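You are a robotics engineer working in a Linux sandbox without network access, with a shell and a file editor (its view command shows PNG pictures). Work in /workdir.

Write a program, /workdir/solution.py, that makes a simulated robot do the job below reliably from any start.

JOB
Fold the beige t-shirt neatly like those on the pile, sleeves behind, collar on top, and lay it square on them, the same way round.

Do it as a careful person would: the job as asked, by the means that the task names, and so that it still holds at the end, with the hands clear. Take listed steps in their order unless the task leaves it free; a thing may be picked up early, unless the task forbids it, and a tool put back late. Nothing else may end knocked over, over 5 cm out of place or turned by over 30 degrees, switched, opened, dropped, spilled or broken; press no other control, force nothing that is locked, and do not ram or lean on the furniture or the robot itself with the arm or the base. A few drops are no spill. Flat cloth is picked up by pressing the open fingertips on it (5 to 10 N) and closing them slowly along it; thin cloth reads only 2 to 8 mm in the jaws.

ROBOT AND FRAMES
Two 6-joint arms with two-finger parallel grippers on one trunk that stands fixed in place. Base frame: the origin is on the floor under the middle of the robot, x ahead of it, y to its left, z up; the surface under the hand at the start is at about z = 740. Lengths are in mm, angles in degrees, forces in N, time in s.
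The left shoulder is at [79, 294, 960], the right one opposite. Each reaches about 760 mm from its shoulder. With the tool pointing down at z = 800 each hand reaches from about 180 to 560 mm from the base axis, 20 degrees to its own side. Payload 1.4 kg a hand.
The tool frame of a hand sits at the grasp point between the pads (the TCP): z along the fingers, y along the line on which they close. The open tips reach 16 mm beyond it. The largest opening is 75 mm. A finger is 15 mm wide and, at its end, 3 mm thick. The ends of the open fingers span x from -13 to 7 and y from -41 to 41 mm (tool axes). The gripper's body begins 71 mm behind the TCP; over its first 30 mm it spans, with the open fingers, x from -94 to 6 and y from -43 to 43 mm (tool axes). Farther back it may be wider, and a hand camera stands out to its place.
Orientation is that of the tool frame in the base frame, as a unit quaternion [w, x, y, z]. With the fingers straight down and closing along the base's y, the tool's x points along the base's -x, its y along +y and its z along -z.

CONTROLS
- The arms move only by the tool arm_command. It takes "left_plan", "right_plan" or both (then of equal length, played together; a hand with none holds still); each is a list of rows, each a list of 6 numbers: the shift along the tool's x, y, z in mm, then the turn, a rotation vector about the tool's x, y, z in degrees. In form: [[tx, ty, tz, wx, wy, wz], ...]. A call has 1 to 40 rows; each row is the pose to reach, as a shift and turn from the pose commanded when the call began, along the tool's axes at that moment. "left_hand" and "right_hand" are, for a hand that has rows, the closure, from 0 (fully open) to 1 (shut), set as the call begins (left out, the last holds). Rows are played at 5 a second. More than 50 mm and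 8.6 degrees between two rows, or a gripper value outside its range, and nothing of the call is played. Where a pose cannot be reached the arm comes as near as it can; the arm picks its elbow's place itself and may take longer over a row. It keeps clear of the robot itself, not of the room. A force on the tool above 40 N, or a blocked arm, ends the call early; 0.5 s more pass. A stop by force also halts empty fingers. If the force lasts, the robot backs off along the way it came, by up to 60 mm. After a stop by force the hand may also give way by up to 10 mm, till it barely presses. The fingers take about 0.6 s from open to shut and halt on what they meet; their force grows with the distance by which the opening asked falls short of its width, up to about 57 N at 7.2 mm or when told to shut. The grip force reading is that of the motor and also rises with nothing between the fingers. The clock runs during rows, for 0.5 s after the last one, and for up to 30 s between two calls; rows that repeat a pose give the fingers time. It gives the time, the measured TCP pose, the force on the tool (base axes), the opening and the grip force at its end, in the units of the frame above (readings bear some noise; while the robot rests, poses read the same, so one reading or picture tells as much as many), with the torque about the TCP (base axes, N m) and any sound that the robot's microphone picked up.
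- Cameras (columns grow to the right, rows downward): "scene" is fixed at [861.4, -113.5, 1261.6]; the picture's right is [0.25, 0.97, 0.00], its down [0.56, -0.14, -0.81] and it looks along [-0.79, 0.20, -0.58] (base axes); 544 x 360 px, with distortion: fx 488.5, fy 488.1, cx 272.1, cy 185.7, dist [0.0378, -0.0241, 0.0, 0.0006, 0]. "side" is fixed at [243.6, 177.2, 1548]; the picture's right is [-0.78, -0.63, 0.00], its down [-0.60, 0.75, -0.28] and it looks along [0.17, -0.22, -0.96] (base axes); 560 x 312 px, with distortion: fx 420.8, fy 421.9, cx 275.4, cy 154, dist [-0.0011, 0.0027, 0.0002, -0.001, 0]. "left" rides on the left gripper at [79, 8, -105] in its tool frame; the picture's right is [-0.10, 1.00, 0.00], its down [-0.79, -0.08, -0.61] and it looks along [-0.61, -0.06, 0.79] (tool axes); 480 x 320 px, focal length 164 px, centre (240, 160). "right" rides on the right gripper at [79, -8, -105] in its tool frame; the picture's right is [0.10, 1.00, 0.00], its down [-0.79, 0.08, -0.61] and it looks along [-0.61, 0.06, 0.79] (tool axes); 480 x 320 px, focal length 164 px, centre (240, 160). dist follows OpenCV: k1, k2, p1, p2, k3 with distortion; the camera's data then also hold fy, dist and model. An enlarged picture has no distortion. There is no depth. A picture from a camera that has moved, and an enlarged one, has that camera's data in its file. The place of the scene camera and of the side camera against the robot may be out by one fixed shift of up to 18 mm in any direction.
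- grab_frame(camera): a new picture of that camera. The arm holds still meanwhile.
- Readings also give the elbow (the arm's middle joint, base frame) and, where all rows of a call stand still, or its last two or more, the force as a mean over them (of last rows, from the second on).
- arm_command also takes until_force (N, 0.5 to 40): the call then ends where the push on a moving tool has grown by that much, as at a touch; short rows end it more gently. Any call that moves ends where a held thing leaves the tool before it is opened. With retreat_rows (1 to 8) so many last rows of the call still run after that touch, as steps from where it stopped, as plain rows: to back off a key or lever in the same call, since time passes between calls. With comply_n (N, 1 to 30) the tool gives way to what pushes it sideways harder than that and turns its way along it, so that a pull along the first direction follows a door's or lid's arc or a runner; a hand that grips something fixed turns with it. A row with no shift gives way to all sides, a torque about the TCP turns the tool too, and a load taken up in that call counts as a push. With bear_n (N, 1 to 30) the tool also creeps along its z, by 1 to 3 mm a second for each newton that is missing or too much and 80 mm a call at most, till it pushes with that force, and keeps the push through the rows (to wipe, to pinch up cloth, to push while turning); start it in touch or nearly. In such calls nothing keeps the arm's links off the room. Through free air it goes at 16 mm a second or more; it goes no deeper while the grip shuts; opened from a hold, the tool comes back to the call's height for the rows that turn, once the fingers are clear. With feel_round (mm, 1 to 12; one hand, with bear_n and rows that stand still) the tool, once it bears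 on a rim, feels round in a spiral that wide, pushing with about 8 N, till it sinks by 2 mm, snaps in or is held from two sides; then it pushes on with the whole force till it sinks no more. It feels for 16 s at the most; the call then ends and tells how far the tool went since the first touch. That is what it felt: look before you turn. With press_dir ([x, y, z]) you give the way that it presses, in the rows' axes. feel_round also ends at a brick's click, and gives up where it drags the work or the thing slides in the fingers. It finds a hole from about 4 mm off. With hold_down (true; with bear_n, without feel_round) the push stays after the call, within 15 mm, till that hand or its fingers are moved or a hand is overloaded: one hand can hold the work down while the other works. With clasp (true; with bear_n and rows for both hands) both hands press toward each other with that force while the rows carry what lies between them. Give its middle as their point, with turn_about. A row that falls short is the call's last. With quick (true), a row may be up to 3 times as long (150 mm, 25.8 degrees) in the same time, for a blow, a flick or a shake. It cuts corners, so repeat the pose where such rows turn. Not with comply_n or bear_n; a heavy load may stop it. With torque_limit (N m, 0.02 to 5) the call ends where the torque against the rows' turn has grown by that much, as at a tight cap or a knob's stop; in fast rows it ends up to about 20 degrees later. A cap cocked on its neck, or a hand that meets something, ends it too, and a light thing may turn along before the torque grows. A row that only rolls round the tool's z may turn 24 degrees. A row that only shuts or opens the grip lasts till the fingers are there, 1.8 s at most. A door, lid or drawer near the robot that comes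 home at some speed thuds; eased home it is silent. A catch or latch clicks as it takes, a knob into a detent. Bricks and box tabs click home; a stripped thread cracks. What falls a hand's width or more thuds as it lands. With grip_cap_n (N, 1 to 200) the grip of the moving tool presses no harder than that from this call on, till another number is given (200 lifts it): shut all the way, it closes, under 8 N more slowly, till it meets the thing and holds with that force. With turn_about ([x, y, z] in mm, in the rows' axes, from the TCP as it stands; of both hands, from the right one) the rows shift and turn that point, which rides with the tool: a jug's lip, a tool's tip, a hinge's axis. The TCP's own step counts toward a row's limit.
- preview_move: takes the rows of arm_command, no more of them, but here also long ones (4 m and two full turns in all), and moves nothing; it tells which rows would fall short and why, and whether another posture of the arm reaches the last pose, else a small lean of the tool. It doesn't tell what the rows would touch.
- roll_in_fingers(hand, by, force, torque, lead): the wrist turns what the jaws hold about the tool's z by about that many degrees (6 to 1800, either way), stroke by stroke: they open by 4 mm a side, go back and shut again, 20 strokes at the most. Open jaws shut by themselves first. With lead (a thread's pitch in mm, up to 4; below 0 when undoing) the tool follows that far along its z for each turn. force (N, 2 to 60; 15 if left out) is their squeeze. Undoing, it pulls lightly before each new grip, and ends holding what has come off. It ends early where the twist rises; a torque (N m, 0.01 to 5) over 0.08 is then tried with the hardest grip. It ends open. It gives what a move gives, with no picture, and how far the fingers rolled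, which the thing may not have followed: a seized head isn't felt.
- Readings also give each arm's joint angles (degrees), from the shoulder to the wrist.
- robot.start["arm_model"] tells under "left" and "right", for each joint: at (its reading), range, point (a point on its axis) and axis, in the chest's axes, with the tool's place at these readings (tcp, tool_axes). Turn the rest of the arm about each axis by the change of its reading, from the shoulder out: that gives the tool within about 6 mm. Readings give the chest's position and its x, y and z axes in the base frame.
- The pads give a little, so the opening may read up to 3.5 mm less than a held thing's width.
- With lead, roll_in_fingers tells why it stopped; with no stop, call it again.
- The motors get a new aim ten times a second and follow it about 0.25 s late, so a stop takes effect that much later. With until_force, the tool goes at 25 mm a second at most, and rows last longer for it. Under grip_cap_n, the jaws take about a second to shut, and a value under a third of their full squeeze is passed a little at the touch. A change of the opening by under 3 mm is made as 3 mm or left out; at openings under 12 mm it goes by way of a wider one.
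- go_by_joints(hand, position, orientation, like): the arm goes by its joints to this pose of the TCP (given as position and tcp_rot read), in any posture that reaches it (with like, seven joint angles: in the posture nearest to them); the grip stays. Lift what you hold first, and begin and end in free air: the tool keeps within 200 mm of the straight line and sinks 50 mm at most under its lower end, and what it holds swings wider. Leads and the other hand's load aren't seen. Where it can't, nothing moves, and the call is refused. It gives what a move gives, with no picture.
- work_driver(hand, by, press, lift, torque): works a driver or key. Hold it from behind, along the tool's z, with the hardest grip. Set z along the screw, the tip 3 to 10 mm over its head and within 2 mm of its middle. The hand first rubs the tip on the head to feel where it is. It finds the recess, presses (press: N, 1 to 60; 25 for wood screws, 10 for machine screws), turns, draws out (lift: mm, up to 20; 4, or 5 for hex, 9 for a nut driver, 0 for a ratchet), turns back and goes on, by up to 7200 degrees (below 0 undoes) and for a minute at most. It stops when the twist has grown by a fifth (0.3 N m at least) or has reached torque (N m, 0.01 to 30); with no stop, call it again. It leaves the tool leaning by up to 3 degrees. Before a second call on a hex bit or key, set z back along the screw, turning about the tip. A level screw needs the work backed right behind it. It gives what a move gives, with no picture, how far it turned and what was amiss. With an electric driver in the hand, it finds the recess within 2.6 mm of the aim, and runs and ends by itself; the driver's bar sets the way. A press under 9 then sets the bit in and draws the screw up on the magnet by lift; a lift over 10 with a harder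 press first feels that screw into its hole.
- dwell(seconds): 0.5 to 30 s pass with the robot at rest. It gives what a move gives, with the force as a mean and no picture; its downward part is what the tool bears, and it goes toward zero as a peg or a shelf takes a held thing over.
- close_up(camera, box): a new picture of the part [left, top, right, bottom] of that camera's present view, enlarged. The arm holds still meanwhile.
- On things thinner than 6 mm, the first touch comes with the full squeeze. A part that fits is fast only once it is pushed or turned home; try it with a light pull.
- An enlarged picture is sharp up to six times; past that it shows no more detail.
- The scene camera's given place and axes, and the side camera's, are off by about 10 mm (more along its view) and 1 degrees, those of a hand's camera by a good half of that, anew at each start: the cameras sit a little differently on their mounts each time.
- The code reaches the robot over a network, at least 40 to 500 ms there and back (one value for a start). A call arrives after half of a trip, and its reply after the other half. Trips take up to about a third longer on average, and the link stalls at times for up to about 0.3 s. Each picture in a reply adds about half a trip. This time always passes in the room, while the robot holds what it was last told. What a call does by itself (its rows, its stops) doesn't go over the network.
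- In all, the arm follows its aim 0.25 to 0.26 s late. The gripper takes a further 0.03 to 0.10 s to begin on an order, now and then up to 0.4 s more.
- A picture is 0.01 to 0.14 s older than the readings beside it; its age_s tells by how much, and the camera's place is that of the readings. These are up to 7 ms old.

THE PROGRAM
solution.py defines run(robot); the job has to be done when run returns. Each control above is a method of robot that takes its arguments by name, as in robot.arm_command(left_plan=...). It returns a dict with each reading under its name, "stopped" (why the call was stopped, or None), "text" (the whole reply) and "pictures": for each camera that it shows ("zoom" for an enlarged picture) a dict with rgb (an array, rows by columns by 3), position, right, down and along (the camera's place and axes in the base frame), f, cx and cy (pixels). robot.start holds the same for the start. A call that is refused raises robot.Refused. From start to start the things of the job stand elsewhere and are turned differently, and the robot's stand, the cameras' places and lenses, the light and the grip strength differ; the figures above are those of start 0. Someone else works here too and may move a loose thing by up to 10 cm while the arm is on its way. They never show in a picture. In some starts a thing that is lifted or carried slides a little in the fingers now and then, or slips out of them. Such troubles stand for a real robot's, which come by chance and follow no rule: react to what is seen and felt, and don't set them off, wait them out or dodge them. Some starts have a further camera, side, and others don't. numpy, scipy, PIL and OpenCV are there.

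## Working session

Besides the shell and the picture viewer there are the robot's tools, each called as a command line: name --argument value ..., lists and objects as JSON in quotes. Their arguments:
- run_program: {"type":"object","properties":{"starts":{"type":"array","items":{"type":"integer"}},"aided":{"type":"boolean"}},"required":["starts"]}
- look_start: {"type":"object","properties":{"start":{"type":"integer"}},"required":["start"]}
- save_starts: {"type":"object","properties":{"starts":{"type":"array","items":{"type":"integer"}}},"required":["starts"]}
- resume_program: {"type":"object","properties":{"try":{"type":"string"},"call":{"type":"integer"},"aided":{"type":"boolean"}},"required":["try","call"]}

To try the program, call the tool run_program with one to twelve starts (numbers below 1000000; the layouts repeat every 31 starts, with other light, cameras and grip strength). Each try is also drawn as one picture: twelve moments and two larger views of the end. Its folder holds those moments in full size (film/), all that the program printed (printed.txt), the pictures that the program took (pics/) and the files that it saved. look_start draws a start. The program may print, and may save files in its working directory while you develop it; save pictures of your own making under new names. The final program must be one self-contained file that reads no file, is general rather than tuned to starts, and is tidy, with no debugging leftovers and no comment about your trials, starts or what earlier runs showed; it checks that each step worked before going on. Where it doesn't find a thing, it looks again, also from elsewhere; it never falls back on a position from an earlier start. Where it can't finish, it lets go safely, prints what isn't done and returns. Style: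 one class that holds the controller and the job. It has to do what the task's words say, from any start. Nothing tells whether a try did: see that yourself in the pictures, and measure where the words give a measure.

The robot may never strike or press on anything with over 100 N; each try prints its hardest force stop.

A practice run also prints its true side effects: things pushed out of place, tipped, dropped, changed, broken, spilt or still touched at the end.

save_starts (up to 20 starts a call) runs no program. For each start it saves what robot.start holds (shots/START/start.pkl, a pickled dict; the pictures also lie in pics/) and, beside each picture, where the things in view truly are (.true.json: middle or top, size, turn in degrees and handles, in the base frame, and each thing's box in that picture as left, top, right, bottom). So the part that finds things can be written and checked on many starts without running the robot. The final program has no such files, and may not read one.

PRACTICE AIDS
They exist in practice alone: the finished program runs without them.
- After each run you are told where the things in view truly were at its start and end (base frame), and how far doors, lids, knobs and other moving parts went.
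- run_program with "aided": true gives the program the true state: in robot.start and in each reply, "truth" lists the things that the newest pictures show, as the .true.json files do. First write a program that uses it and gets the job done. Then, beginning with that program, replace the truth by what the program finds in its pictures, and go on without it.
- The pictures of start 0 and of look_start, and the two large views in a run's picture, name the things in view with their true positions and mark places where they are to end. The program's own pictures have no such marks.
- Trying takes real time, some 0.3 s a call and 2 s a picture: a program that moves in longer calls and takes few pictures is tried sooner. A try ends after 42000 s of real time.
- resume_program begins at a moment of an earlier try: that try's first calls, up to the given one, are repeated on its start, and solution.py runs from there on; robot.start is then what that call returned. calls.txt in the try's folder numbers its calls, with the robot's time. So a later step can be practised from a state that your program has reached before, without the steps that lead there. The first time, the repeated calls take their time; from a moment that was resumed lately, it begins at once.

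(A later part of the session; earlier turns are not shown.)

```bash
cd /workdir && cat solution.py | sed -n 1,480p
```

```text
"""Folds a t-shirt that lies back up on the table and lays it face up on the pile at its right.

The hand cameras find the shirt, whose outline also serves to correct the arms' readings. The hem is laid up to
the collar and the left side is folded in. Then the right sleeve is drawn onto the pile and the body is turned
over onto it like a page. Lengths are in mm, angles in degrees and forces in N.
"""
import re

import cv2
import numpy as np
from scipy.optimize import least_squares
from scipy.spatial.transform import Rotation

HANDS = ("right", "left")
SIDE = {"right": -1, "left": 1}
X, Y, Z = np.eye(3)
TABLE = 740.0

# The arm: link lengths, joint stiffness in N mm / rad, and places in the tool frame.
UPPER_ARM, FOREARM, WRIST_DROP, SHOULDER_OUT, FOREARM_BEND = 264.0, 252.2, 74.0, 20.0, 13.8
STIFFNESS = np.array([95, 95, 95, 15, 15, 15]) * 1e3
TIP = np.array([-3.0, 0.0, 16.0])
WRIST = np.array([-44.0, 0.0, -166.0])
FINGER_POINTS = np.array([[4.3, -39.0, 15.0], [4.3, 39.0, 15.0]])
OPEN, MOST_ROWS = 75.0, 40
# What an arm's readings may be off by: joint zeros and sag (degrees), and a linear field of shifts (mm).
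ERROR_SPREAD = np.r_[1, 3, 3, 4, 2.5, 4, 0.7, 0.7, np.tile([10, 3, 3, 3], 3)]

# Half of the flat shirt's outline: u runs from the hem to the collar, v to the left.
OUTLINE = np.array([(0, 0), (0, 166.3), (261, 166.2), (246, 203.5), (340, 261.3), (376.3, 203),
                    (405.7, 147), (420.7, 108), (436.8, 67.2), (448.5, 53.2), (437.6, 33),
                    (433.9, 16), (433.7, 0)], float)
NECK, CUFF, CUFF_GRIP = OUTLINE[-1, 0], OUTLINE[4], np.array([334.5, 247.3])
CLOTH, WOOD = 1, -1

# A shape is a frame (x, y, yaw) and five cuts: each side's distance from the middle at hem and neck, the bottom's u.
RIGHT, LEFT, BOTTOM = slice(3, 5), slice(5, 7), 7
UNFOLDED = np.array([400.0, 400, 400, 400, -100])
FOLDED = np.array([94.0, 94, 94, 94, 219])
PILE_SIZE, PILE_TOP = np.array([229.0, 189.0]), 42.0
# The u of the chest, of the pile's middle and of the folded body's middle; where the hem and the side are folded.
CHEST, PILE_MIDDLE, FOLDED_MIDDLE = 333.0, 315.0, 312.0
HEM_FOLD, SIDE_FOLD = 186.0, 64.0
# The jaws' opening under which they hold too little cloth to lift it, and none at all.
THIN_HOLD, NO_HOLD = 1.3, 0.4

# Poses over the shirt as (u, v outward, height, yaw outward, tilt).
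WIDE_VIEWS = ((60, 120, 240, 0, 0), (150, 200, 240, -70, 0), (160, 60, 240, -20, 0), (100, 0, 200, 30, 0),
              (40, 80, 220, -90, 0))
NEAR_VIEWS = ((30, 100, 100, -90, 0), (40, 130, 110, 0, 0), (250, 120, 200, -50, 10), (320, 230, 120, -50, 0),
              (300, 210, 130, 20, 10), (290, 0, 170, 0, 20))
# Places (x, y outward) from which both hands look for the shirt, and pairs of (x, y, yaw) to look for the pile.
SHIRT_LOOKOUTS = ((330, 150), (400, 120), (300, 300))
PILE_LOOKOUTS = (((420, -300, -90), (400, -380, -10)), ((380, -500, -60), (480, -420, 60)),
                 ((300, -350, 30), (480, -200, 0)))


def turn(axis, degrees=1.0):
    return cv2.Rodrigues(np.radians(np.asarray(axis, float) * degrees))[0]


def turn_between(a, b):
    """The rotation vector, in degrees and base axes, that takes orientation a to b."""
    return np.degrees(Rotation.from_matrix(b @ a.T).as_rotvec())


def blend(a, b, share):
    return a[0] + (b[0] - a[0]) * share, turn(turn_between(a[1], b[1]), share) @ a[1]


def unit(vector):
    return vector / np.linalg.norm(vector)


def tool(yaw, tilt=0.0, lean=0.0):
    """Fingers down, turned by yaw, tilted about the closing line and leaned along it."""
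    return turn(Z, yaw) @ turn(X, lean) @ turn(-Y, tilt) @ np.diag([-1.0, 1.0, -1.0])


def heading(yaw):
    return turn(Z, yaw)[:, 0]


def place(frame, u, v, height=0.0):
    """The base-frame point at (u, v) of a frame (x, y, yaw) on the table."""
    return np.array([frame[0], frame[1], TABLE]) + turn(Z, frame[2]) @ [u, v, height]


def local(frame, points):
    """The (u, v) of base-frame points in a frame on the table."""
    return (np.asarray(points)[..., :2] - frame[:2]) @ turn(Z, frame[2])[:2, :2]


def mesh(us, vs):
    return np.dstack(np.meshgrid(us, vs, indexing="ij"))


def level_grid(frame, us, vs, height):
    """The base-frame points of a level grid in a frame on the table."""
    return place(frame, 0, 0, height) + mesh(us, vs) @ turn(Z, frame[2]).T[:2]


def outline_gap(points):
    """How far (u, v) points lie outside the flat shirt's outline."""
    edge = np.diff(OUTLINE, axis=0)
    offset = np.c_[points[:, 0], np.abs(points[:, 1])][:, None] - OUTLINE[:-1]
    along = np.clip((offset * edge).sum(2) / (edge * edge).sum(1), 0, 1)
    distance = np.linalg.norm(offset - along[..., None] * edge, axis=2)
    rows, nearest = np.arange(len(points)), distance.argmin(1)
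    offset, edge = offset[rows, nearest], edge[nearest]
    return distance[rows, nearest] * np.sign(edge[:, 0] * offset[:, 1] - edge[:, 1] * offset[:, 0])


def shape_gap(shape, points):
    """How far base-frame points lie outside a shape: a frame and the cuts that folds make in the outline."""
    uv = local(shape, points)
    share = np.c_[1 - uv[:, 0] / NECK, uv[:, 0] / NECK]
    return np.max([outline_gap(uv), -uv[:, 1] - share @ shape[RIGHT], uv[:, 1] - share @ shape[LEFT],
                   shape[BOTTOM] - uv[:, 0]], axis=0)


def robust_fit(misfit, start, spread, widths, expected):
    """Gauss-Newton steps that heed misfits of about each width in turn and keep near the expected values."""
    state, loose = start, spread > 0
    free = np.eye(len(start))[loose] * spread
    for width in widths:
        now = misfit(state)
        slopes = np.array([misfit(state + 1e-5 * step) - now for step in free]).T / 1e-5
        steady = np.abs(slopes / spread[loose]).max(1) < 100
        weight = 0.4 / (1 + (now / width) ** 2) ** 0.75 / np.sqrt(width) * steady
        system = np.vstack([slopes * weight[:, None], np.eye(len(free))])
        excess = np.r_[now * weight, (state - expected)[loose] / spread[loose]]
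        state = state - np.linalg.lstsq(system, excess, rcond=None)[0] @ free
    return state


class ShirtFolder:
    """The controller of both arms and their cameras, and the job. A step that fails raises RuntimeError."""

    def __init__(self, robot):
        self.robot = robot
        self.reading = robot.start
        trunk = np.array(robot.start["chest position"], float)
        self.base = {h: trunk + np.array(robot.start["arm_model"][h]["point"][0]) * [1, 1, 0] for h in HANDS}
        self.sent = {h: self.read_pose(h) for h in HANDS}
        self.error = {h: np.zeros(len(ERROR_SPREAD)) for h in HANDS}
        self.stated_mount = {}
        for hand in HANDS:
            tip, axes = self.sent[hand]
            position, rows = self.camera_of(robot.start["pictures"][hand])
            self.stated_mount[hand] = axes.T @ (position - tip), rows @ axes
        self.mount = dict(self.stated_mount)
        self.colours = {}
        self.shirt = self.pile = self.pile_pattern = None

    # The arms' geometry. A pose is (middle of the fingertips, tool axes).

    def read_pose(self, hand):
        w, x, y, z = self.reading[hand + "_tcp_rot"]
        axes = Rotation.from_quat([x, y, z, w]).as_matrix()
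        return np.array(self.reading[hand + "_position"]) + axes @ TIP, axes

    def linkage(self, hand, pose):
        """Each joint's point and axis for a pose, and whether the joints' ranges allow it."""
        tip, axes = pose
        base, fingers = self.base[hand], axes[:, 2]
        wrist = tip + axes @ (WRIST - TIP)
        out = unit((wrist - base) * [1, 1, 0])
        across = np.array([-out[1], out[0], 0.0])
        pitch = np.arctan2(-fingers[2], fingers @ out)
        drop = np.cos(pitch) * out - np.sin(pitch) * Z
        hinge = np.sin(pitch) * out + np.cos(pitch) * Z
        shoulder, knuckle = base + SHOULDER_OUT * out, wrist - WRIST_DROP * drop
        span = knuckle - shoulder
        length = np.linalg.norm(span)
        rise = np.arccos(np.clip((length ** 2 + UPPER_ARM ** 2 - FOREARM ** 2) / (2 * length * UPPER_ARM), -1, 1))
        elbow = shoulder + turn(across, -np.degrees(rise)) @ span * UPPER_ARM / length
        forearm = knuckle - elbow
        bend = np.degrees(pitch - np.arctan2(-forearm[2], forearm @ out)) - FOREARM_BEND
        roll = np.degrees(np.arctan2(-axes[:, 1] @ hinge, -axes[:, 0] @ hinge))
        allowed = 130 < length < 505 and abs(bend) < 85 and abs(roll) < 115
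        return (np.array([base, shoulder, elbow, knuckle, wrist, wrist]),
                np.array([Z, across, across, across, hinge, fingers]), allowed)

    def bent(self, hand, pose, angles):
        """The pose after turning each joint by a few degrees."""
        tip, axes = pose
        points, directions, _ = self.linkage(hand, pose)
        for point, direction, angle in list(zip(points, directions, angles))[::-1]:
            rotation = turn(direction, angle)
            tip, axes = point + rotation @ (tip - point), rotation @ axes
        return tip, axes

    def actual(self, hand, pose):
        """Where the hand truly is when the motors read this pose."""
        error = self.error[hand]
        angles = error[:6].copy()
        angles[1:3] += error[6:8] * (np.linalg.norm((pose[0] - self.base[hand])[:2]) - 450) / 200
        tip, axes = self.bent(hand, pose, angles)
        return tip + error[8:].reshape(3, 4) @ np.r_[1, (pose[0] - [450, 0, 880]) / 200], axes

    def nominal(self, hand, pose, ease=True):
        """The pose to ask of the motors; with ease the tool is tilted as far as the reach needs."""
        tip, axes = pose
        for _ in range(3):
            true_tip, true_axes = self.actual(hand, (tip, axes))
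            tip, axes = tip + pose[0] - true_tip, pose[1] @ true_axes.T @ axes
            if ease:
                axes = self.eased(hand, (tip, axes))[1]
        return tip, axes

    def eased(self, hand, pose):
        """The motor pose with the least change of tilt that the joints allow."""
        _, directions, allowed = self.linkage(hand, pose)
        if not allowed:
            for angle in np.outer(np.arange(1.5, 80, 1.5), [-1, 1]).ravel():
                tilted = pose[0], turn(directions[1], angle) @ pose[1]
                if self.linkage(hand, tilted)[2]:
                    return tilted
        return pose

    def reaches(self, hand, pose):
        return self.linkage(hand, self.nominal(hand, pose, ease=False))[2]

    def steepest(self, hand, tip, yaw):
        """The most upright tool that reaches a point with some room to spare, or None."""
        for tilt in range(0, 52, 2):
            axes = tool(yaw, tilt)
            if all(self.reaches(hand, (tip + rise * Z, axes)) for rise in (-12, 25)):
                return axes
        return None

    def pressed(self, hand, pose, force):
        """The command under which the soft joints press down at a pose with that force."""
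        points, directions, _ = self.linkage(hand, pose)
        torque = np.cross(directions, pose[0] - points) @ (-force * Z)
        return self.bent(hand, pose, np.degrees(torque / STIFFNESS))

    def pose(self, hand):
        return self.actual(hand, self.read_pose(hand))

    def aim(self, hand):
        return self.actual(hand, self.sent[hand])

    def opening(self, hand):
        return self.reading[hand + "_grip_width"]

    # Motion

    def plan(self, hand, poses):
        """The rows that take a hand from its last command through these motor poses."""
        tip, axes = self.sent[hand]
        return [np.r_[axes.T @ (p - r @ TIP - tip) + TIP, axes.T @ turn_between(axes, r)].tolist() for p, r in poses]

    def can_play(self, ways):
        """Whether the arms, by their own preview, get through these ways of motor poses clear of the robot."""
        plans = {h + "_plan": self.plan(h, way) for h, way in ways.items()}
        return "fall short" not in self.robot.preview_move(**plans)["text"]

    def can_press(self, hand, pose):
        tip, axes = self.pressed(hand, self.nominal(hand, pose), 12)
        return self.can_play({hand: [(tip + 120 * Z, axes), (tip + 40 * Z, axes), (tip - 6 * X, axes)]})

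    def rows_along(self, ways, step, swing, ease):
        """Cuts the hands' ways into equal numbers of poses no more than step and swing apart."""
        rows = {h: [self.sent[h]] for h in ways}
        for goals in zip(*ways.values()):
            legs = {h: (rows[h][-1], goal) for h, goal in zip(ways, goals)}
            length = max(np.linalg.norm(b[0] - a[0]) for a, b in legs.values())
            angle = max(np.linalg.norm(turn_between(a[1], b[1])) for a, b in legs.values())
            count = int(np.ceil(max(length / step, angle / swing, 1)))
            for hand, (a, b) in legs.items():
                poses = [blend(a, b, (k + 1) / count) for k in range(count)]
                rows[hand] += [self.eased(hand, pose) for pose in poses] if ease else poses
        return {h: rows[h][1:] for h in ways}

    def play(self, ways, step=44.0, opening=None, hold=0):
        """Plays ways of motor poses, on past rows that fall short; tells whether the hands got to their ends."""
        poses = self.rows_along(self.rows_along(ways, step, 7.9, True), 46.0, 8.4, False)
        poses = {h: way + way[-1:] * hold for h, way in poses.items()}
        arguments = {h + "_plan": self.plan(h, way[:MOST_ROWS]) for h, way in poses.items()}
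        if opening is not None:
            arguments.update({h + "_hand": 1 - opening / OPEN for h in ways})
        self.reading = self.robot.arm_command(**arguments)
        short = dict(re.findall(r"(left|right) hand out of reach[^:]*: row (\d+)", self.reading["text"]))
        played = min(map(int, short.values()), default=MOST_ROWS)
        self.sent.update({h: way[:played][-1] for h, way in poses.items()})
        astray = any(np.linalg.norm(self.sent[h][0] - self.read_pose(h)[0]) > 70 for h in ways)
        halted = astray or bool(self.reading["stopped"])
        self.sent.update({h: self.read_pose(h) for h in (ways if halted else short)})
        rest = {h: way[played:] for h, way in poses.items() if way[played:]}
        if rest and not halted:
            return self.play(rest, step, opening)
        return not (halted or short)

    def follow(self, ways, **options):
        return self.play({h: [self.nominal(h, pose) for pose in way] for h, way in ways.items()}, **options)

    def go(self, goals, **options):
        return self.follow({h: [pose] for h, pose in goals.items()}, **options)

    def grip(self, hands, opening, hold):
        self.play({h: [self.sent[h]] for h in hands}, opening=opening, hold=hold)

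    def park(self, hands=HANDS):
        self.go({h: (np.array([260.0, SIDE[h] * 400.0, 960.0]), tool(0)) for h in hands}, opening=OPEN)

    def over(self, hand, u, v, height, yaw=0.0, tilt=0.0):
        """A pose over the shirt; v and yaw count outward, to the hand's own side."""
        return place(self.shirt, u, SIDE[hand] * v, height), tool(self.shirt[2] + SIDE[hand] * yaw, tilt)

    # Pictures

    @staticmethod
    def camera_of(picture):
        return np.array(picture["position"], float), np.array([picture[k] for k in ("right", "down", "along")], float)

    @staticmethod
    def shades(rgb):
        """Per pixel: a tint that tells wood from cloth in glare and shadow, brightness, redness and yellowness."""
        red, green, blue = np.log(cv2.GaussianBlur(rgb.astype(np.float32), (0, 0), 0.8) + 2).transpose(2, 0, 1)
        return np.array([red - 1.25 * green + 0.25 * blue, np.exp(green), red - green, green - blue])

    @staticmethod
    def pixels(view, points):
        """Where points given in the camera's axes show in a picture."""
        depth = np.where(points[..., 2:] > 1, points[..., 2:], np.nan)
        return np.nan_to_num(points[..., :2] / depth * view["f"] + [view["cx"], view["cy"]], nan=-1e4)

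    def snap(self, hand):
        """A view: a new picture of a hand's camera, with the motor pose from which it was taken."""
        picture = self.robot.grab_frame(camera=hand)["pictures"][hand]
        position, rows = self.camera_of(picture)
        offset, mount_rows = self.stated_mount[hand]
        axes = Rotation.from_matrix(rows.T @ mount_rows).as_matrix()
        return dict(picture, hand=hand, pose=(position - axes @ offset, axes), opening=self.opening(hand))

    def look(self, hand, poses):
        views = []
        for pose in poses:
            self.go({hand: pose}, opening=OPEN)
            views.append(self.snap(hand))
        return views

    def viewpoint(self, hand, target, yaw, distance):
        """A pose within reach from which the camera has the target in the clear part of its picture."""
        upright = tool(yaw)
        sight = upright @ unit(np.array([-0.25, 0, 1]))
        ideal = target - distance * sight
        for share in np.arange(0, 0.7, 0.02):
            camera = ideal + (self.base[hand] - ideal) * [share, share, 0]
            axes = turn(np.degrees(np.cross(sight, unit(target - camera)))) @ upright
            pose = camera - axes @ self.mount[hand][0], axes
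            if self.reaches(hand, pose):
                break
        return pose

    def camera(self, view):
        """The camera's true place and axes for a view."""
        tip, axes = self.actual(view["hand"], view["pose"])
        offset, rows = self.mount[view["hand"]]
        return tip + axes @ offset, rows @ axes.T

    def sample(self, view, image, grid):
        """The values of an image that belongs to a view, at a grid of base-frame points."""
        position, rows = self.camera(view)
        spots = np.float32(self.pixels(view, (grid - position) @ rows.T) - 0.5)
        return cv2.remap(image, spots, None, cv2.INTER_LINEAR)

    def clear_of_gripper(self, view):
        """The part of a picture that the gripper does not hide."""
        offset, rows = self.mount[view["hand"]]
        tips = FINGER_POINTS * [1, (view["opening"] + 3) / (OPEN + 3), 1] - TIP
        a, b = self.pixels(view, (tips - offset) @ rows.T)
        grid = np.dstack(np.meshgrid(*map(np.arange, view["rgb"].shape[1::-1]))) - (a + b) / 2
        along = unit(rows[:2, 1])
        aside, below = np.abs(grid @ along) - np.linalg.norm(b - a) / 2, grid @ [-along[1], along[0]]
        return (below < -6) | ((aside < -9) & (below < 45)) | (aside > 1.25 * below + 12)

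    def clear_of_pile(self, view):
        """The part of a picture that the pile, once it is found, does not take up."""
        clear = np.ones(view["rgb"].shape[:2], np.uint8)
        if self.pile is not None:
            position, rows = self.camera(view)
            box = np.array([place(self.pile, u, v, height) for u in np.linspace(192, 436, 6)
                            for v in np.linspace(-104, 104, 6) for height in (0, PILE_TOP + 4)])
            box = (box - position) @ rows.T
            box = box[box[:, 2] > 20]
            if len(box) > 2:
                cv2.fillConvexPoly(clear, cv2.convexHull(np.int32(self.pixels(view, box))), 0)
        return clear

    def learn_colours(self, view):
        """Splits the bright part of a view of shirt and table into its two tints."""
        shades, usable = self.shades(view["rgb"]), self.clear_of_gripper(view)
        usable[:, :70] = usable[:, -70:] = False
        shades = shades[:, usable & (shades[1] > 0.4 * np.percentile(shades[1][usable], 90))]
        tint = shades[0]
        split = np.percentile(tint, [10, 90]).mean()
        for _ in range(8):
            split = 0.5 * np.median(tint[tint < split]) + 0.5 * np.median(tint[tint >= split])
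        self.colours[view["hand"]] = split, *np.median(shades[1:, tint < split], axis=1)

    def labels(self, view):
        """Per pixel: CLOTH (with its print), WOOD or 0 for neither."""
        if "labels" not in view:
            split, bright, cloth_red, cloth_yellow = self.colours[view["hand"]]
            tint, light, red, yellow = self.shades(view["rgb"])
            red, yellow, square = red - cloth_red, yellow - cloth_yellow, np.ones((3, 3), np.uint8)
            printed = np.uint8((red > 0.17) & (yellow < 0.25 * red) & (light > 0.2 * bright))
            printed = cv2.dilate(cv2.morphologyEx(printed, cv2.MORPH_OPEN, square), square, iterations=2)
            cloth = cv2.morphologyEx((tint < split) & (light > 0.42 * bright) | printed, cv2.MORPH_OPEN, square) > 0
            wood = (tint >= split) & (light > 0.2 * bright) & ~cloth
            view["labels"] = (CLOTH * cloth + WOOD * wood) * self.clear_of_gripper(view) * self.clear_of_pile(view)
        return view["labels"]

    def edge_rays(self, view):
        """Rays, in the camera's axes, to places where cloth borders on wood."""
        if "rays" not in view:
            labels, found = np.pad(self.labels(view), 4), []
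            for dy, dx in ((0, 1), (1, 0), (0, -1), (-1, 0)):
                ahead = {count: np.roll(labels, (-count * dy, -count * dx), (0, 1)) for count in (-3, 1, 2, 4)}
                y, x = np.nonzero((labels == CLOTH) & (ahead[1] != CLOTH) & (ahead[2] == WOOD)
                                  & (ahead[4] == WOOD) & (ahead[-3] == CLOTH))
                found.append(np.c_[x + dx / 2, y + dy / 2] - 3.5)
            spots = np.vstack(found)[::2]
            view["rays"] = np.c_[(spots - [view["cx"], view["cy"]]) / view["f"], np.ones(len(spots))]
        return view["rays"]

    def edge_points(self, view, height=2.0):
        """The cloth's edge on a level plane, and how many pixels a millimetre there is worth."""
        position, rows = self.camera(view)
        rays = self.edge_rays(view) @ rows
        rays /= np.linalg.norm(rays, axis=1, keepdims=True)
        slope = np.maximum(-rays[:, 2], 1e-3)
        distance = (position[2] - TABLE - height) / slope
        return position + rays * distance[:, None], view["f"] * np.sqrt(slope) / distance

    def top_view(self, views, frame, us, vs, height):
        """Cloth (above 0), wood (below 0) and unseen (0) on a grid; nearer and steeper views count more."""
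        grid = level_grid(frame, us, vs, height)
        total, weights = np.zeros(grid.shape[:2]), np.full(grid.shape[:2], 1e-9)
        for view in views:
            position = self.camera(view)[0]
            seen = self.sample(view, np.float32(self.labels(view)), grid)
            distance = np.linalg.norm(grid - position, axis=2)
            weight = ((position[2] - TABLE - height) / distance) ** 4 * (300 / distance) ** 2
            total += seen * weight
            weights += np.abs(seen) * weight
        return total / weights

    def cloth_patch(self, views, frame, us, vs, height):
        """The largest connected piece of cloth on a grid."""
        cloth = np.uint8(self.top_view(views, frame, us, vs, height) > 0)
        parts = cv2.connectedComponents(cv2.morphologyEx(cloth, cv2.MORPH_OPEN, np.ones((3, 3), np.uint8)))[1]
        return (parts == np.bincount(parts.ravel(), parts.ravel() > 0).argmax()) & (parts > 0)

    # Finding the shirt, and the errors of the arms and cameras against it

    def mount_change(self, view):
        """The camera's shift and turn on the hand that the two open fingertips in a view show, or None."""
        scale, corner = 4, np.array([150, 105])
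        patch = cv2.resize(np.float32(view["rgb"][105:185, 150:330, 0]), None, fx=scale, fy=scale,
                           interpolation=cv2.INTER_CUBIC)
        dark, tips = np.percentile(patch, 5), []
        for index, half in enumerate(np.hsplit(patch, 2)):
            limit = dark + 0.4 * (np.percentile(half, 60) - dark)
            for _ in range(2):
                parts = cv2.connectedComponents(np.uint8(half < limit))[1]
                y, x = np.nonzero(parts == np.bincount(parts[-1], parts[-1] > 0).argmax())
                if y.min() < 4 * scale:
                    return None
                top = y < y.min() + 2 * scale
                above = half[y.min() - 4 * scale:y.min() - 2 * scale, x[top].min():x[top].max() + 1]
                limit = (dark + np.median(above)) / 2
            tips.append(corner + (np.array([x[top].mean() + index * half.shape[1], y[top].mean()]) + 0.5) / scale)
        offset, rows = self.stated_mount[view["hand"]]

        def misfit(change):
            seen = self.pixels(view, (FINGER_POINTS - TIP - offset - change[:3]) @ turn(change[3:]) @ rows.T)
```

```bash
cd /workdir && cat solution.py | sed -n 480,980p
```

```text
            seen = self.pixels(view, (FINGER_POINTS - TIP - offset - change[:3]) @ turn(change[3:]) @ rows.T)
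            return np.r_[(seen - tips).ravel() / 0.3, change[:3] / 7, change[3:] / 0.5]
        return least_squares(misfit, np.zeros(6)).x

    def learn_mount(self, hand, views):
        """Sets the camera's place on the hand to the one on which most views agree."""
        changes = np.array([change for change in map(self.mount_change, views) if change is not None] or [np.zeros(6)])
        alike = np.linalg.norm(changes[:, None] - changes, axis=2) < 2
        change = changes[alike[(alike.sum(1) - np.linalg.norm(changes, axis=1) / 20).argmax()]].mean(0)
        offset, rows = self.stated_mount[hand]
        self.mount[hand] = offset + change[:3], rows @ turn(change[3:]).T

    def search(self, views, cuts, yaws, height=2.0, besides=None):
        """The shape with these cuts that best covers the cloth in the views, besides a known shape."""
        cell, size = 6.0, 110
        xs, ys = np.arange(-200, 1100, cell), np.arange(-1000, 900, cell)
        seen = np.float32(self.top_view(views, np.zeros(3), xs, ys, height))
        if besides is not None:
            seen[shape_gap(besides, mesh(xs, ys).reshape(-1, 2)).reshape(seen.shape) < 15] = 0
        grid = (mesh(np.arange(size), np.arange(size)).reshape(-1, 2) - size / 2) * cell
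        middles = mesh(xs[:1 - size], ys[:1 - size]).reshape(-1, 2) + size / 2 * cell
        best_score, best = -np.inf, None
        for yaw in yaws:
            origin = -heading(yaw)[:2] * (max(cuts[-1], 0) + NECK) / 2
            gap = shape_gap(np.r_[origin, yaw, cuts], grid).reshape(size, size)
            score = cv2.matchTemplate(seen, np.float32((gap < 0) - 1.0 * ((gap > 0) & (gap < 40))), cv2.TM_CCORR)
            if score.max() > best_score:
                best_score, best = score.max(), np.r_[middles[score.argmax()] + origin, yaw, cuts]
        return best

    def fit_shape(self, views, guess, spread, heights, keep=None):
        """Fits a shape that fills these heights to the cloth's edges; also gives how many points lie on it."""
        layers = [np.concatenate([self.edge_points(view, height)[0] for view in views]) for height in heights]
        worth = np.minimum(np.concatenate([self.edge_points(view, heights[-1])[1] for view in views]), 0.7)
        kept = np.abs(shape_gap(guess, layers[-1])) < 70
        if keep is not None:
            kept &= keep(*local(guess, layers[-1]).T)

        def misfit(shape):
            return np.min([shape_gap(shape, points[kept]) for points in layers], axis=0) * worth[kept]
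        shape = robust_fit(misfit, guess, np.array(spread, float), (12, 8, 5, 3, 2, 2, 1.5, 1.5), guess)
        return shape, int((np.abs(misfit(shape)) < 1.5).sum())

    def fit_errors(self, views):
        """Fits the shirt's frame and both arms' errors to the outline in all views."""
        def adopt(values):
            self.shirt, self.error = np.r_[values[:3], UNFOLDED], dict(zip(HANDS, np.split(values[3:], 2)))

        def misfit(values):
            adopt(values)
            return np.concatenate([outline_gap(local(self.shirt, points)) * worth
                                   for points, worth in map(self.edge_points, views)])
        start = np.r_[self.shirt[:3], self.error["right"], self.error["left"]]
        spread, expected = np.r_[200, 200, 50, ERROR_SPREAD, ERROR_SPREAD], start * (np.arange(len(start)) < 3)
        adopt(robust_fit(misfit, start, spread, (12, 8, 5, 3, 2, 1.5, 1, 1), expected))

    def agreement(self, view, slack=0.0):
        """The share of the cloth's edge near the shirt's outline that lies on it, give or take the slack."""
        points, worth = self.edge_points(view)
        gap = np.abs(shape_gap(self.shirt, points))
        return ((gap - slack) * worth < 2.5).sum() / max((gap < 30 + 4 * slack).sum(), 40)

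    def look_over_shirt(self, hand, spots):
        views = self.look(hand, [self.over(hand, *spot) for spot in spots])
        self.park([hand])
        return views

    def find_shirt(self):
        """Finds the flat shirt, and learns from its outline where the hands and their cameras truly are."""
        for x, y in SHIRT_LOOKOUTS:
            self.error = {h: np.zeros(len(ERROR_SPREAD)) for h in HANDS}
            self.go({h: (np.array([x, SIDE[h] * y + 20, 980.0]), tool(10)) for h in HANDS}, opening=OPEN)
            views = [self.snap(h) for h in HANDS]
            for view in views:
                self.learn_colours(view)
            self.shirt = self.search(views, UNFOLDED, range(-180, 180, 6))
            self.park()
            views = []
            for hand in HANDS:
                wide = self.look_over_shirt(hand, WIDE_VIEWS)
                self.learn_colours(wide[0])
                self.learn_mount(hand, wide)
                views += wide
            self.shirt = self.search(views, UNFOLDED, self.shirt[2] + np.arange(-12, 13, 3))
            self.fit_errors(views)
            for hand in HANDS:
                views += self.look_over_shirt(hand, NEAR_VIEWS)
                self.learn_mount(hand, [view for view in views if view["hand"] == hand])
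            self.fit_errors(views)
            if np.percentile([self.agreement(view) for view in views], 15) > 0.7:
                return
        raise RuntimeError("no t-shirt was found lying flat on the table")

    # Looking at the work

    def view_pile(self, pile, height, yaws):
        target = place(pile, PILE_MIDDLE + 10, 0, height)
        return self.look("right", [self.viewpoint("right", target, pile[2] + yaw, 340) for yaw in yaws])

    def pattern(self, view, height, margin):
        """The pile's top as seen from straight above, in 2 mm cells, with its colours freed of the light."""
        us, vs = np.arange(215 - margin, 385 + margin, 2.0), np.arange(-76 - margin, 76 + margin, 2.0)
        colours = self.sample(view, view["rgb"], level_grid(self.pile, us, vs, height))
        red, green, _ = cv2.split(np.log(np.float32(colours) + 8))
        return cv2.GaussianBlur(2 * red - 3 * green, (0, 0), 1.5)

    def find_pile(self):
        """Sets the pile's frame, the one that the folded shirt is to have on it, and notes how its top looks."""
        self.pile = None
        for spots in PILE_LOOKOUTS:
            views = self.look("right", [(np.array([x, y, 1000.0]), tool(yaw)) for x, y, yaw in spots])
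            guess = self.search(views, FOLDED, range(-88, 90, 8), PILE_TOP - 6, self.shirt)
            views = self.view_pile(guess, PILE_TOP, (90, 0, -90))
            pile, count = self.fit_shape(views, guess, [30, 30, 10, 1, 1, 1, 1, 3], (10, PILE_TOP - 6))
            if count > 170:
                self.pile = np.r_[place(pile, (pile[BOTTOM] - FOLDED[-1]) / 2 + 18, 0)[:2], pile[2], FOLDED]
                self.pile_pattern = self.pattern(views[-1], PILE_TOP, 0)
                return
        raise RuntimeError("the pile of folded shirts was not found")

    def locate(self, views, guess, keep):
        """Moves and turns a shape to where most of the cloth's edge lies on the kept part of its outline."""
        cell, rim = 4.0, 28
        us, vs = np.arange(-200, 650, cell), np.arange(-500, 500, cell)
        grid = mesh(us, vs).reshape(-1, 2)
        gap = shape_gap(np.r_[0, 0, 0, guess[3:]], grid)
        worth = np.float32((np.exp(-(gap / 6) ** 2) - 0.3 * (gap < -15)) * keep(*grid.T)).reshape(len(us), len(vs))
        points = np.concatenate([self.edge_points(view, 5)[0] for view in views])
        bins = [np.r_[marks, marks[-1] + cell] - cell / 2 for marks in (us, vs)]
        best_score, best = -np.inf, guess
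        for yaw in guess[2] + np.arange(-18, 19, 3):
            frame = np.r_[(place(guess, CHEST, 0) - CHEST * heading(yaw))[:2], yaw]
            seen = np.histogram2d(*local(frame, points).T, bins=bins)[0]
            score = cv2.matchTemplate(np.pad(np.float32(seen > 0), rim), worth, cv2.TM_CCORR)
            if score.max() > best_score:
                shift = (np.array(np.unravel_index(score.argmax(), score.shape)) - rim) * cell
                best_score, best = score.max(), np.r_[place(frame, *shift)[:2], yaw, guess[3:]]
        return best

    def refit(self, views, keep, heights, least):
        """Finds the shirt anew by the kept part of its outline; tells whether enough of its edge was seen."""
        spread = np.r_[12, 12, 2.5, 15 * (self.shirt[3:BOTTOM] < 200), 20 * (self.shirt[BOTTOM] > 0)]
        shape, count = self.fit_shape(views, self.locate(views, self.shirt, keep), spread, heights, keep)
        if count >= least:
            self.shirt = shape
        return count >= least

    def survey(self, hands=HANDS):
        """Finds the shirt anew from above, by all of its outline that the folded hem does not hide."""
        middle, views = place(self.shirt, (max(self.shirt[BOTTOM], 0) + NECK) / 2, 0), []
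        for yaw, distance in ((90, 370), (30, 400), (-30, 330)):
            for hand in hands:
                pose = self.viewpoint(hand, middle + SIDE[hand] * 25 * Y, self.shirt[2] - SIDE[hand] * yaw, distance)
                views += self.look(hand, [pose])
                self.park([hand])
            if self.refit(views, lambda u, v: (u < 365) | (np.abs(v) > 185) | (np.abs(v + 10) < 60), (3, 10), 130):
                return views
        raise RuntimeError("the shirt has lost its shape")

    def cuff_pose(self, hand, spot):
        axes = self.steepest(hand, spot, self.shirt[2] + SIDE[hand] * 25)
        if axes is None:
            raise RuntimeError(f"the {hand} cuff is out of reach")
        return spot, axes

    def find_cuff(self, hand):
        """The place by the cuff's outer corner where it is to be pinched, or None."""
        mirror = np.array([1, SIDE[hand]])
        spot, axes = self.cuff_pose(hand, place(self.shirt, *CUFF_GRIP * mirror))
        views = self.look(hand, [(spot + 100 * Z, axes)])
        us, vs = (np.arange(middle - 80, middle + 80) for middle in CUFF * mirror)
        points = np.argwhere(self.cloth_patch(views, self.shirt, us, vs, 3)) + [us[0], vs[0]]
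        if len(points) < 500:
            return None
        outward = [0.23, 0.97] * mirror
        reach = points @ outward
        shift = points[reach > reach.max() - 3].mean(0) + 3 * outward - CUFF * mirror
        return place(self.shirt, *CUFF_GRIP * mirror + shift) if np.abs(shift).max() < 60 else None

    def find_left_edge(self):
        """A frame on the middle of the shirt's left edge where it lies beside the pile, or None."""
        us, vs, target = np.arange(130, 540.0), np.arange(150, 400.0), place(self.pile, FOLDED_MIDDLE, 255)
        for yaw, distance in ((90, 320), (60, 380)):
            views = self.look("right", [self.viewpoint("right", target, self.pile[2] + yaw, distance)])
            cloth = self.cloth_patch(views, self.pile, us, vs, 10)
            rows = np.nonzero(cloth[:, 40:].sum(1) > 15)[0][25:-35]
            if len(rows) > 100:
                edge = vs[::-1][cloth[:, ::-1].argmax(1)]
                slope, offset = np.polyfit(us[rows] - FOLDED_MIDDLE, edge[rows], 1)
                near = np.median(us[cloth.argmax(0)][np.abs(vs - offset + 50) < 25])
                far = np.median(us[::-1][cloth[::-1].argmax(0)][np.abs(vs - offset + 35) < 20])
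                u = 0.7 * (near + 117) + 0.3 * (far - 121)
                v = np.median(edge[np.abs(us - u) < 20])
                return np.r_[place(self.pile, u, v)[:2], self.pile[2] + np.degrees(slope)]
        return None

    # Handling cloth

    def lag(self, hand):
        """How far, on the level, friction has left the hand from its aim."""
        return (self.read_pose(hand)[0] - self.sent[hand][0]) * [1, 1, 0]

    def hover(self, goals, opening, rises):
        self.follow({h: [(tip + rise * Z, axes) for rise in rises] for h, (tip, axes) in goals.items()},
                    opening=opening)

    def pinch(self, goals, opening, inward, least=THIN_HOLD):
        """From a hover, presses the open fingertips on the cloth and shuts them; tells whether all of them hold it.

        A hand whose hold is too thin tries again a little farther inward.
        """
        for force in (9, 10, 11):
            if any(np.linalg.norm((self.pose(h)[0] - tip)[:2]) > 30 for h, (tip, _) in goals.items()):
                return False
            down = {h: self.nominal(h, (tip - self.lag(h), axes)) for h, (tip, axes) in goals.items()}
            self.play({h: [(pose[0] + 14 * Z, pose[1]), pose, self.pressed(h, pose, force)]
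                       for h, pose in down.items()}, step=16)
            self.grip(goals, 0, hold=2)
            goals = {h: (tip + 5 * inward, axes) for h, (tip, axes) in goals.items() if self.opening(h) < least}
            if not goals:
                return True
            self.hover(goals, None, (8,))
            self.hover(goals, opening, (32,))
        return False

    def carry(self, ways, step=25.0):
        """Moves hands that hold cloth; tells whether they got there with it."""
        return self.follow(ways, step=step) and all(self.opening(h) > NO_HOLD for h in ways)

    def release(self, hands, onward, opening, stroke, inward=0):
        """Lets go, strokes the pinched edge flat in the onward direction and lifts the hands off.

        Ending inward slackens a corner whose opening has caught on a fingertip, so that it drops.
        """
        ends = {h: self.aim(h) for h in hands}

        def moved(width, ahead, rise, aside=0):
            return {h: (tip + ahead * onward - aside * axes[:, 0] + (rise + abs(axes[2, 1]) * width / 2) * Z, axes)
                    for h, (tip, axes) in ends.items()}
        self.go(moved(16, 0, 0), opening=16, hold=1)
        self.go(moved(opening, stroke, 0), opening=opening, step=12)
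        stops = moved(opening, stroke + 9, 67), moved(opening, stroke + 12, 90, inward)
        self.follow({h: [stop[h] for stop in stops] for h in hands}, step=30)

    def pat(self, hand, spots):
        """Presses the open fingertips lightly on each spot within reach, to flatten the folds there."""
        way = []
        for tip in spots:
            out = tip - self.base[hand]
            axes = self.steepest(hand, tip, np.degrees(np.arctan2(out[1], out[0])))
            if axes is not None:
                way += [(tip + rise * Z, axes) for rise in (65, 20, 5, -8, -8, 20, 65)]
        if way and not self.follow({hand: way}, opening=50, step=30):
            tip, axes = self.pose(hand)
            self.go({hand: (tip + 70 * Z, axes)})

    def take_cuff(self, hand):
        """Pinches a sleeve's cuff and gives the place."""
        for _ in range(3):
            cuff = self.find_cuff(hand)
            if cuff is not None:
                goal = {hand: self.cuff_pose(hand, cuff)}
                self.hover(goal, 36, (60, 32))
                if self.pinch(goal, 36, heading(self.shirt[2] - SIDE[hand] * 90)):
                    return cuff
                self.hover(goal, OPEN, (100,))
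            self.park([hand])
            self.survey()
        raise RuntimeError(f"the {hand} cuff could not be picked up")

    def hem_grip(self, hand):
        """The outermost place on the hem where the hand can press, as (inset, v, yaw, tilt)."""
        self.go({hand: self.over(hand, 90, 130, 170, -80, 0)})
        for inset in range(9, 70, 10):
            for v in range(152, 70, -13):
                for yaw, tilt in ((-90, 10), (-90, -10), (-75, -20), (-60, -25)):
                    pose = self.over(hand, inset, v, 3, yaw, tilt)
                    if self.reaches(hand, pose) and self.can_press(hand, pose):
                        return inset, v, yaw, tilt
        raise RuntimeError("the hem is out of reach")

    def take_hem(self):
        """Pinches and lifts both corners of the hem, and gives the hands' grips."""
        for _ in range(3):
            grips = {hand: self.hem_grip(hand) for hand in HANDS[::-1]}
            goals = {h: self.over(h, inset, v, 2, yaw, tilt) for h, (inset, v, yaw, tilt) in grips.items()}
            lifts = {h: [(tip + 25 * Z, axes), (tip + 90 * Z + 15 * X, axes)] for h, (tip, axes) in goals.items()}
            self.follow({h: [lifts[h][-1], (tip + 32 * Z, axes)] for h, (tip, axes) in goals.items()}, opening=36)
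            views = [self.snap(h) for h in HANDS]
            in_place = min(self.agreement(view, 6) for view in views) > 0.4
            if in_place and self.pinch(goals, 36, heading(self.shirt[2])) and self.carry(lifts):
                return grips
            self.hover(goals, None, (15,))
            self.hover(goals, 36, (15, 15, 60, 130))
            self.park()
            self.survey()
        raise RuntimeError("the hem could not be picked up")

    @staticmethod
    def hem_at(grips, frame, u, height):
        """Both hands' poses that hold the hem across a frame."""
        return {h: (place(frame, u, SIDE[h] * grips[h][1], height), tool(frame[2] - SIDE[h] * 90, 5)) for h in HANDS}

    def carry_hem(self, stops):
        if not self.carry({h: [stop[h] for stop in stops] for h in HANDS}):
            raise RuntimeError("the hem slipped from the fingers")

    def leaning(self, tip, yaw, tilt, lean):
        """The right hand's pose with as much of a lean as its wrist allows."""
        while lean > -40 and not self.reaches("right", (tip, tool(yaw, tilt, lean))):
            lean -= 2.5
        return tip, tool(yaw, tilt, lean)

    def turning_grip(self, start, goal, lean):
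        """The tilt, and the yaw at the goal, with which the right hand gets from one (point, yaw) to the other."""
        for tilt, twist in [(tilt, 0) for tilt in range(15, 40, 3)] + [(39, twist) for twist in (4, 8, 12, 16)]:
            if (self.reaches("right", (start[0] - 12 * Z, tool(start[1], tilt, -10)))
                    and self.reaches("right", (goal[0], tool(goal[1] - twist, tilt, lean)))):
                break
        return tilt, goal[1] - twist

    # The job

    def run_up(self):
        """The u in the pile's frame from which the shirt's chest, drawn by the cuff, comes in square."""
        return FOLDED_MIDDLE - 1.4 * (self.shirt[2] - self.pile[2])

    def folding_frame(self):
        """Where the shirt is best folded: level with the pile, and with room between them for the sleeve."""
        u, v = local(self.shirt, place(self.pile, self.run_up(), 0))
        aside = max(0, v + 395)
        chest = np.clip(u + (aside - v) * np.tan(np.radians(self.shirt[2] - self.pile[2])), 158, CHEST)
        return np.r_[place(self.shirt, chest - CHEST, aside)[:2], self.shirt[2]]

    def fold_hem_up(self):
        """Lifts the hem till the shirt has slid level with the pile, then lays it over to just below the collar."""
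        grips = self.take_hem()
        frame, lift = self.folding_frame(), 200
        near = next((u for u in range(176, 260, 12) if self.can_play(
            {h: [self.nominal(h, self.hem_at(grips, frame, u - 10, height)[h]) for height in (280, 130)]
             for h in HANDS})), 260)
        radius = HEM_FOLD - max(grip[0] for grip in grips.values()) - 16
        for _ in range(2):
            lifted = {h: (tip, tool(frame[2] + SIDE[h] * grips[h][2], grips[h][3]))
                      for h, (tip, _) in self.hem_at(grips, frame, near, lift).items()}
            self.carry_hem([lifted, self.hem_at(grips, frame, max(HEM_FOLD + 10, near), radius - 10)])
            self.shirt[:2] = place(frame, 20, 0)[:2]
            if not self.refit([self.snap(h) for h in HANDS], lambda u, v: u > 290, (3,), 50):
                raise RuntimeError("the collar was not seen beyond the lifted hem")
            beyond = local(frame, place(self.shirt, CHEST, 0))[0] - CHEST
            if beyond < 15:
                break
            lift += 0.85 * beyond
        arc = [(HEM_FOLD + radius * np.sin(angle), radius * np.cos(angle)) for angle in np.radians([20, 40, 60])]
        self.carry_hem([self.hem_at(grips, self.shirt, *stop) for stop in arc + [(HEM_FOLD + radius - 4, 12)]])
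        self.release(HANDS, heading(self.shirt[2]), 40, 40, inward=30)
        self.go({h: (self.aim(h)[0] + 60 * Z + 60 * SIDE[h] * Y, self.aim(h)[1]) for h in HANDS}, opening=OPEN)
        self.park(["left"])
        self.shirt[BOTTOM] = expected = HEM_FOLD + 12
        self.survey()
        if abs(self.shirt[BOTTOM] - expected) > 35:
            raise RuntimeError("the hem did not come to lie below the collar")

    def fold_left_side(self):
        """Takes the left cuff over the back in a low arch, so that the side folds in beside the collar."""
        travel = 2 * (CUFF_GRIP[1] - SIDE_FOLD) - 45
        for _ in range(3):
            cuff = self.take_cuff("left")
            u, v = local(self.shirt, cuff)
            start, goal, way = (cuff, self.aim("left")[1]), self.over("left", u - 6, v - travel, 19, -20), []
            for angle in np.linspace(0, np.pi, 9):
                tip, axes = blend(start, goal, (1 - np.cos(angle)) / 2)
                way.append((tip + 0.2 * travel * np.sin(angle) * Z, axes))
            self.carry({"left": way}, 30)
            self.release(["left"], heading(self.shirt[2] - 110), 30, 25)
            self.pat("left", [place(self.shirt, u, 25, 10) for u in (290, 232)])
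            self.shirt[LEFT] = SIDE_FOLD
            views = self.survey(HANDS[::-1])
            outside = self.top_view(views, self.shirt, np.arange(240, 400, 2.0), np.arange(110, 190, 2.0), 5) > 0
            if outside.mean() < 0.08:
                return
            self.shirt[LEFT] = UNFOLDED[2:4]
        raise RuntimeError("the left side could not be folded in")

    def draw_onto_pile(self):
        """Draws the shirt by its right cuff till that sleeve lies on the pile and the body square beside it."""
        goal, end = FOLDED_MIDDLE + 18, -32
        for _ in range(3):
            u, v = local(self.pile, self.take_cuff("right"))
            astray = local(self.pile, place(self.shirt, CHEST, 0))[0] - self.run_up()
            steer = goal - np.clip(1.2 * astray, -100, 100)
            way = [(u + 0.85 * (steer - u), v - 8, 105), (steer, (v + 70) / 2, 160), (goal, end + 105, 190),
                   (goal, end + 55, 163), (goal, end + 20, 109), (goal, end, PILE_TOP + 16)]
            self.carry({"right": [(place(self.pile, *spot), tool(self.pile[2] - 25)) for spot in way]})
            over_pile = local(self.pile, self.pose("right")[0])[1] < end + 60
            self.release(["right"], heading(self.pile[2] - 110), 30, 25)
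            edge = self.find_left_edge() if over_pile else None
            if edge is not None:
                return edge
            self.park()
            self.survey()
        raise RuntimeError("the shirt could not be drawn to the pile")

    def turn_over(self, edge):
        """Takes the left edge in a low arch to the pile's right side; tells whether it got there in the fingers."""
        shift, height, lean = -18, PILE_TOP + 25, 33
        spot = place(edge, shift, -4.5, 6)
        taut = place(self.pile, FOLDED_MIDDLE + shift, -74, height + 1)
        slack = place(self.pile, FOLDED_MIDDLE + shift, -63, height)
        tilt, yaw = self.turning_grip((spot, edge[2]), (taut, self.pile[2]), lean)
        goal = {"right": (spot, tool(edge[2], tilt, -10))}
        self.hover(goal, 44, (120, 70, 45))
        if not self.pinch(goal, 44, heading(edge[2] - 90), least=2.0):
            self.hover(goal, OPEN, (120,))
            return False
        start, way = self.pose("right")[0], []
        for angle in np.linspace(0, np.pi, 11)[1:]:
            share = (1 - np.cos(angle)) / 2
            way.append(self.leaning(start + (taut - start) * share + 60 * np.sin(angle) * Z,
                                    edge[2] + (yaw - edge[2]) * share, tilt, (lean + 10) * share ** 2 - 10))
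        arrived = self.carry({"right": way + [self.leaning(slack, yaw, tilt, lean)]})
        self.release(["right"], heading(self.pile[2] - 90), 26, 40)
        self.go({"right": (self.aim("right")[0] + 50 * Z, tool(self.pile[2]))}, opening=OPEN)
        return arrived

    def turn_onto_pile(self, edge):
        """Turns the body over like a page, to lie face up on the pile, and pats it flat."""
        for _ in range(3):
            edge = None if self.turn_over(edge) else self.find_left_edge()
            if edge is None:
                spots = (0, -50), (-72, -50), (-72, 50), (0, 50), (66, 50), (66, -50)
                self.pat("right", [place(self.pile, FOLDED_MIDDLE + u, v, PILE_TOP + 14) for u, v in spots])
                return
        raise RuntimeError("the shirt could not be turned onto the pile")

    def inspect(self):
        """Checks the shirt on the pile by its outline and against the pile's former top; gives its measures."""
        pile, self.pile = self.pile, None
        views = self.view_pile(pile, PILE_TOP + 20, (-90,))
        us, vs = np.arange(-165.0, 165), np.arange(-160.0, 160)
        cloth = np.argwhere(self.cloth_patch(views, pile, us + PILE_MIDDLE, vs, PILE_TOP + 15)) + [us[0], vs[0]]
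        self.pile = pile
        if not len(cloth):
            raise RuntimeError("the shirt is not seen on the pile")
        beyond = np.array([-cloth.min(0), cloth.max(0)]) - PILE_SIZE / 2
        top, model = self.pattern(views[0], PILE_TOP + 28, 48), self.pile_pattern
        match = cv2.matchTemplate(top[4:-4, 4:-4], model, cv2.TM_CCOEFF_NORMED)
        u, v = np.unravel_index(match.argmax(), match.shape)
        likeness = min(cv2.matchTemplate(top[u + a:u + a + 38, v + b:v + b + 38], model[a:a + 30, b:b + 30],
                                         cv2.TM_CCOEFF_NORMED).max() for a in (2, 48) for b in (8, 38))
        off_middle = 2 * abs(v - match.shape[1] // 2)
        flaws = [text for amiss, text in (
            (np.abs(beyond).max() > 20, "the shirt lies off the pile's edges or part of it sticks out"),
            (beyond.sum(0).max() > 28, "the shirt is folded larger than those on the pile"),
            (likeness < 0.8, "the shirt's front does not lie flat on top"),
            (off_middle > 25, "the collar is off the middle")) if amiss]
        measures = (f"its edges are within {np.abs(beyond).max():.0f} mm of the pile's, "
                    f"its collar within {max(off_middle, 2)} mm of the middle")
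        if flaws:
            raise RuntimeError(f"{'; '.join(flaws)} ({measures})")
        return measures

    def let_go(self):
        """Lays down whatever is held and takes both hands away."""
        self.sent = {h: self.read_pose(h) for h in HANDS}
        holding = {h: self.pose(h) for h in HANDS if self.opening(h) < 10}
        if holding:
            self.go({h: (np.r_[tip[:2], min(tip[2], TABLE + PILE_TOP + 30)], axes)
                     for h, (tip, axes) in holding.items()}, step=25)
        self.grip(HANDS, 40, hold=3)
        poses = {h: self.pose(h) for h in HANDS}
        self.go({h: (np.r_[tip[:2], max(tip[2], TABLE + 160)], axes) for h, (tip, axes) in poses.items()})
        self.park()

    def work(self):
        try:
            self.find_shirt()
            self.find_pile()
            self.park()
            self.fold_hem_up()
            self.fold_left_side()
            self.find_pile()
            edge = self.draw_onto_pile()
            self.turn_onto_pile(edge)
            outcome = f"Done: the shirt lies folded on the pile; {self.inspect()}."
        except (RuntimeError, ValueError, self.robot.Refused) as trouble:
            outcome = f"Not done: {trouble}."
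        self.let_go()
        print(outcome)


def run(robot):
    ShirtFolder(robot).work()
```

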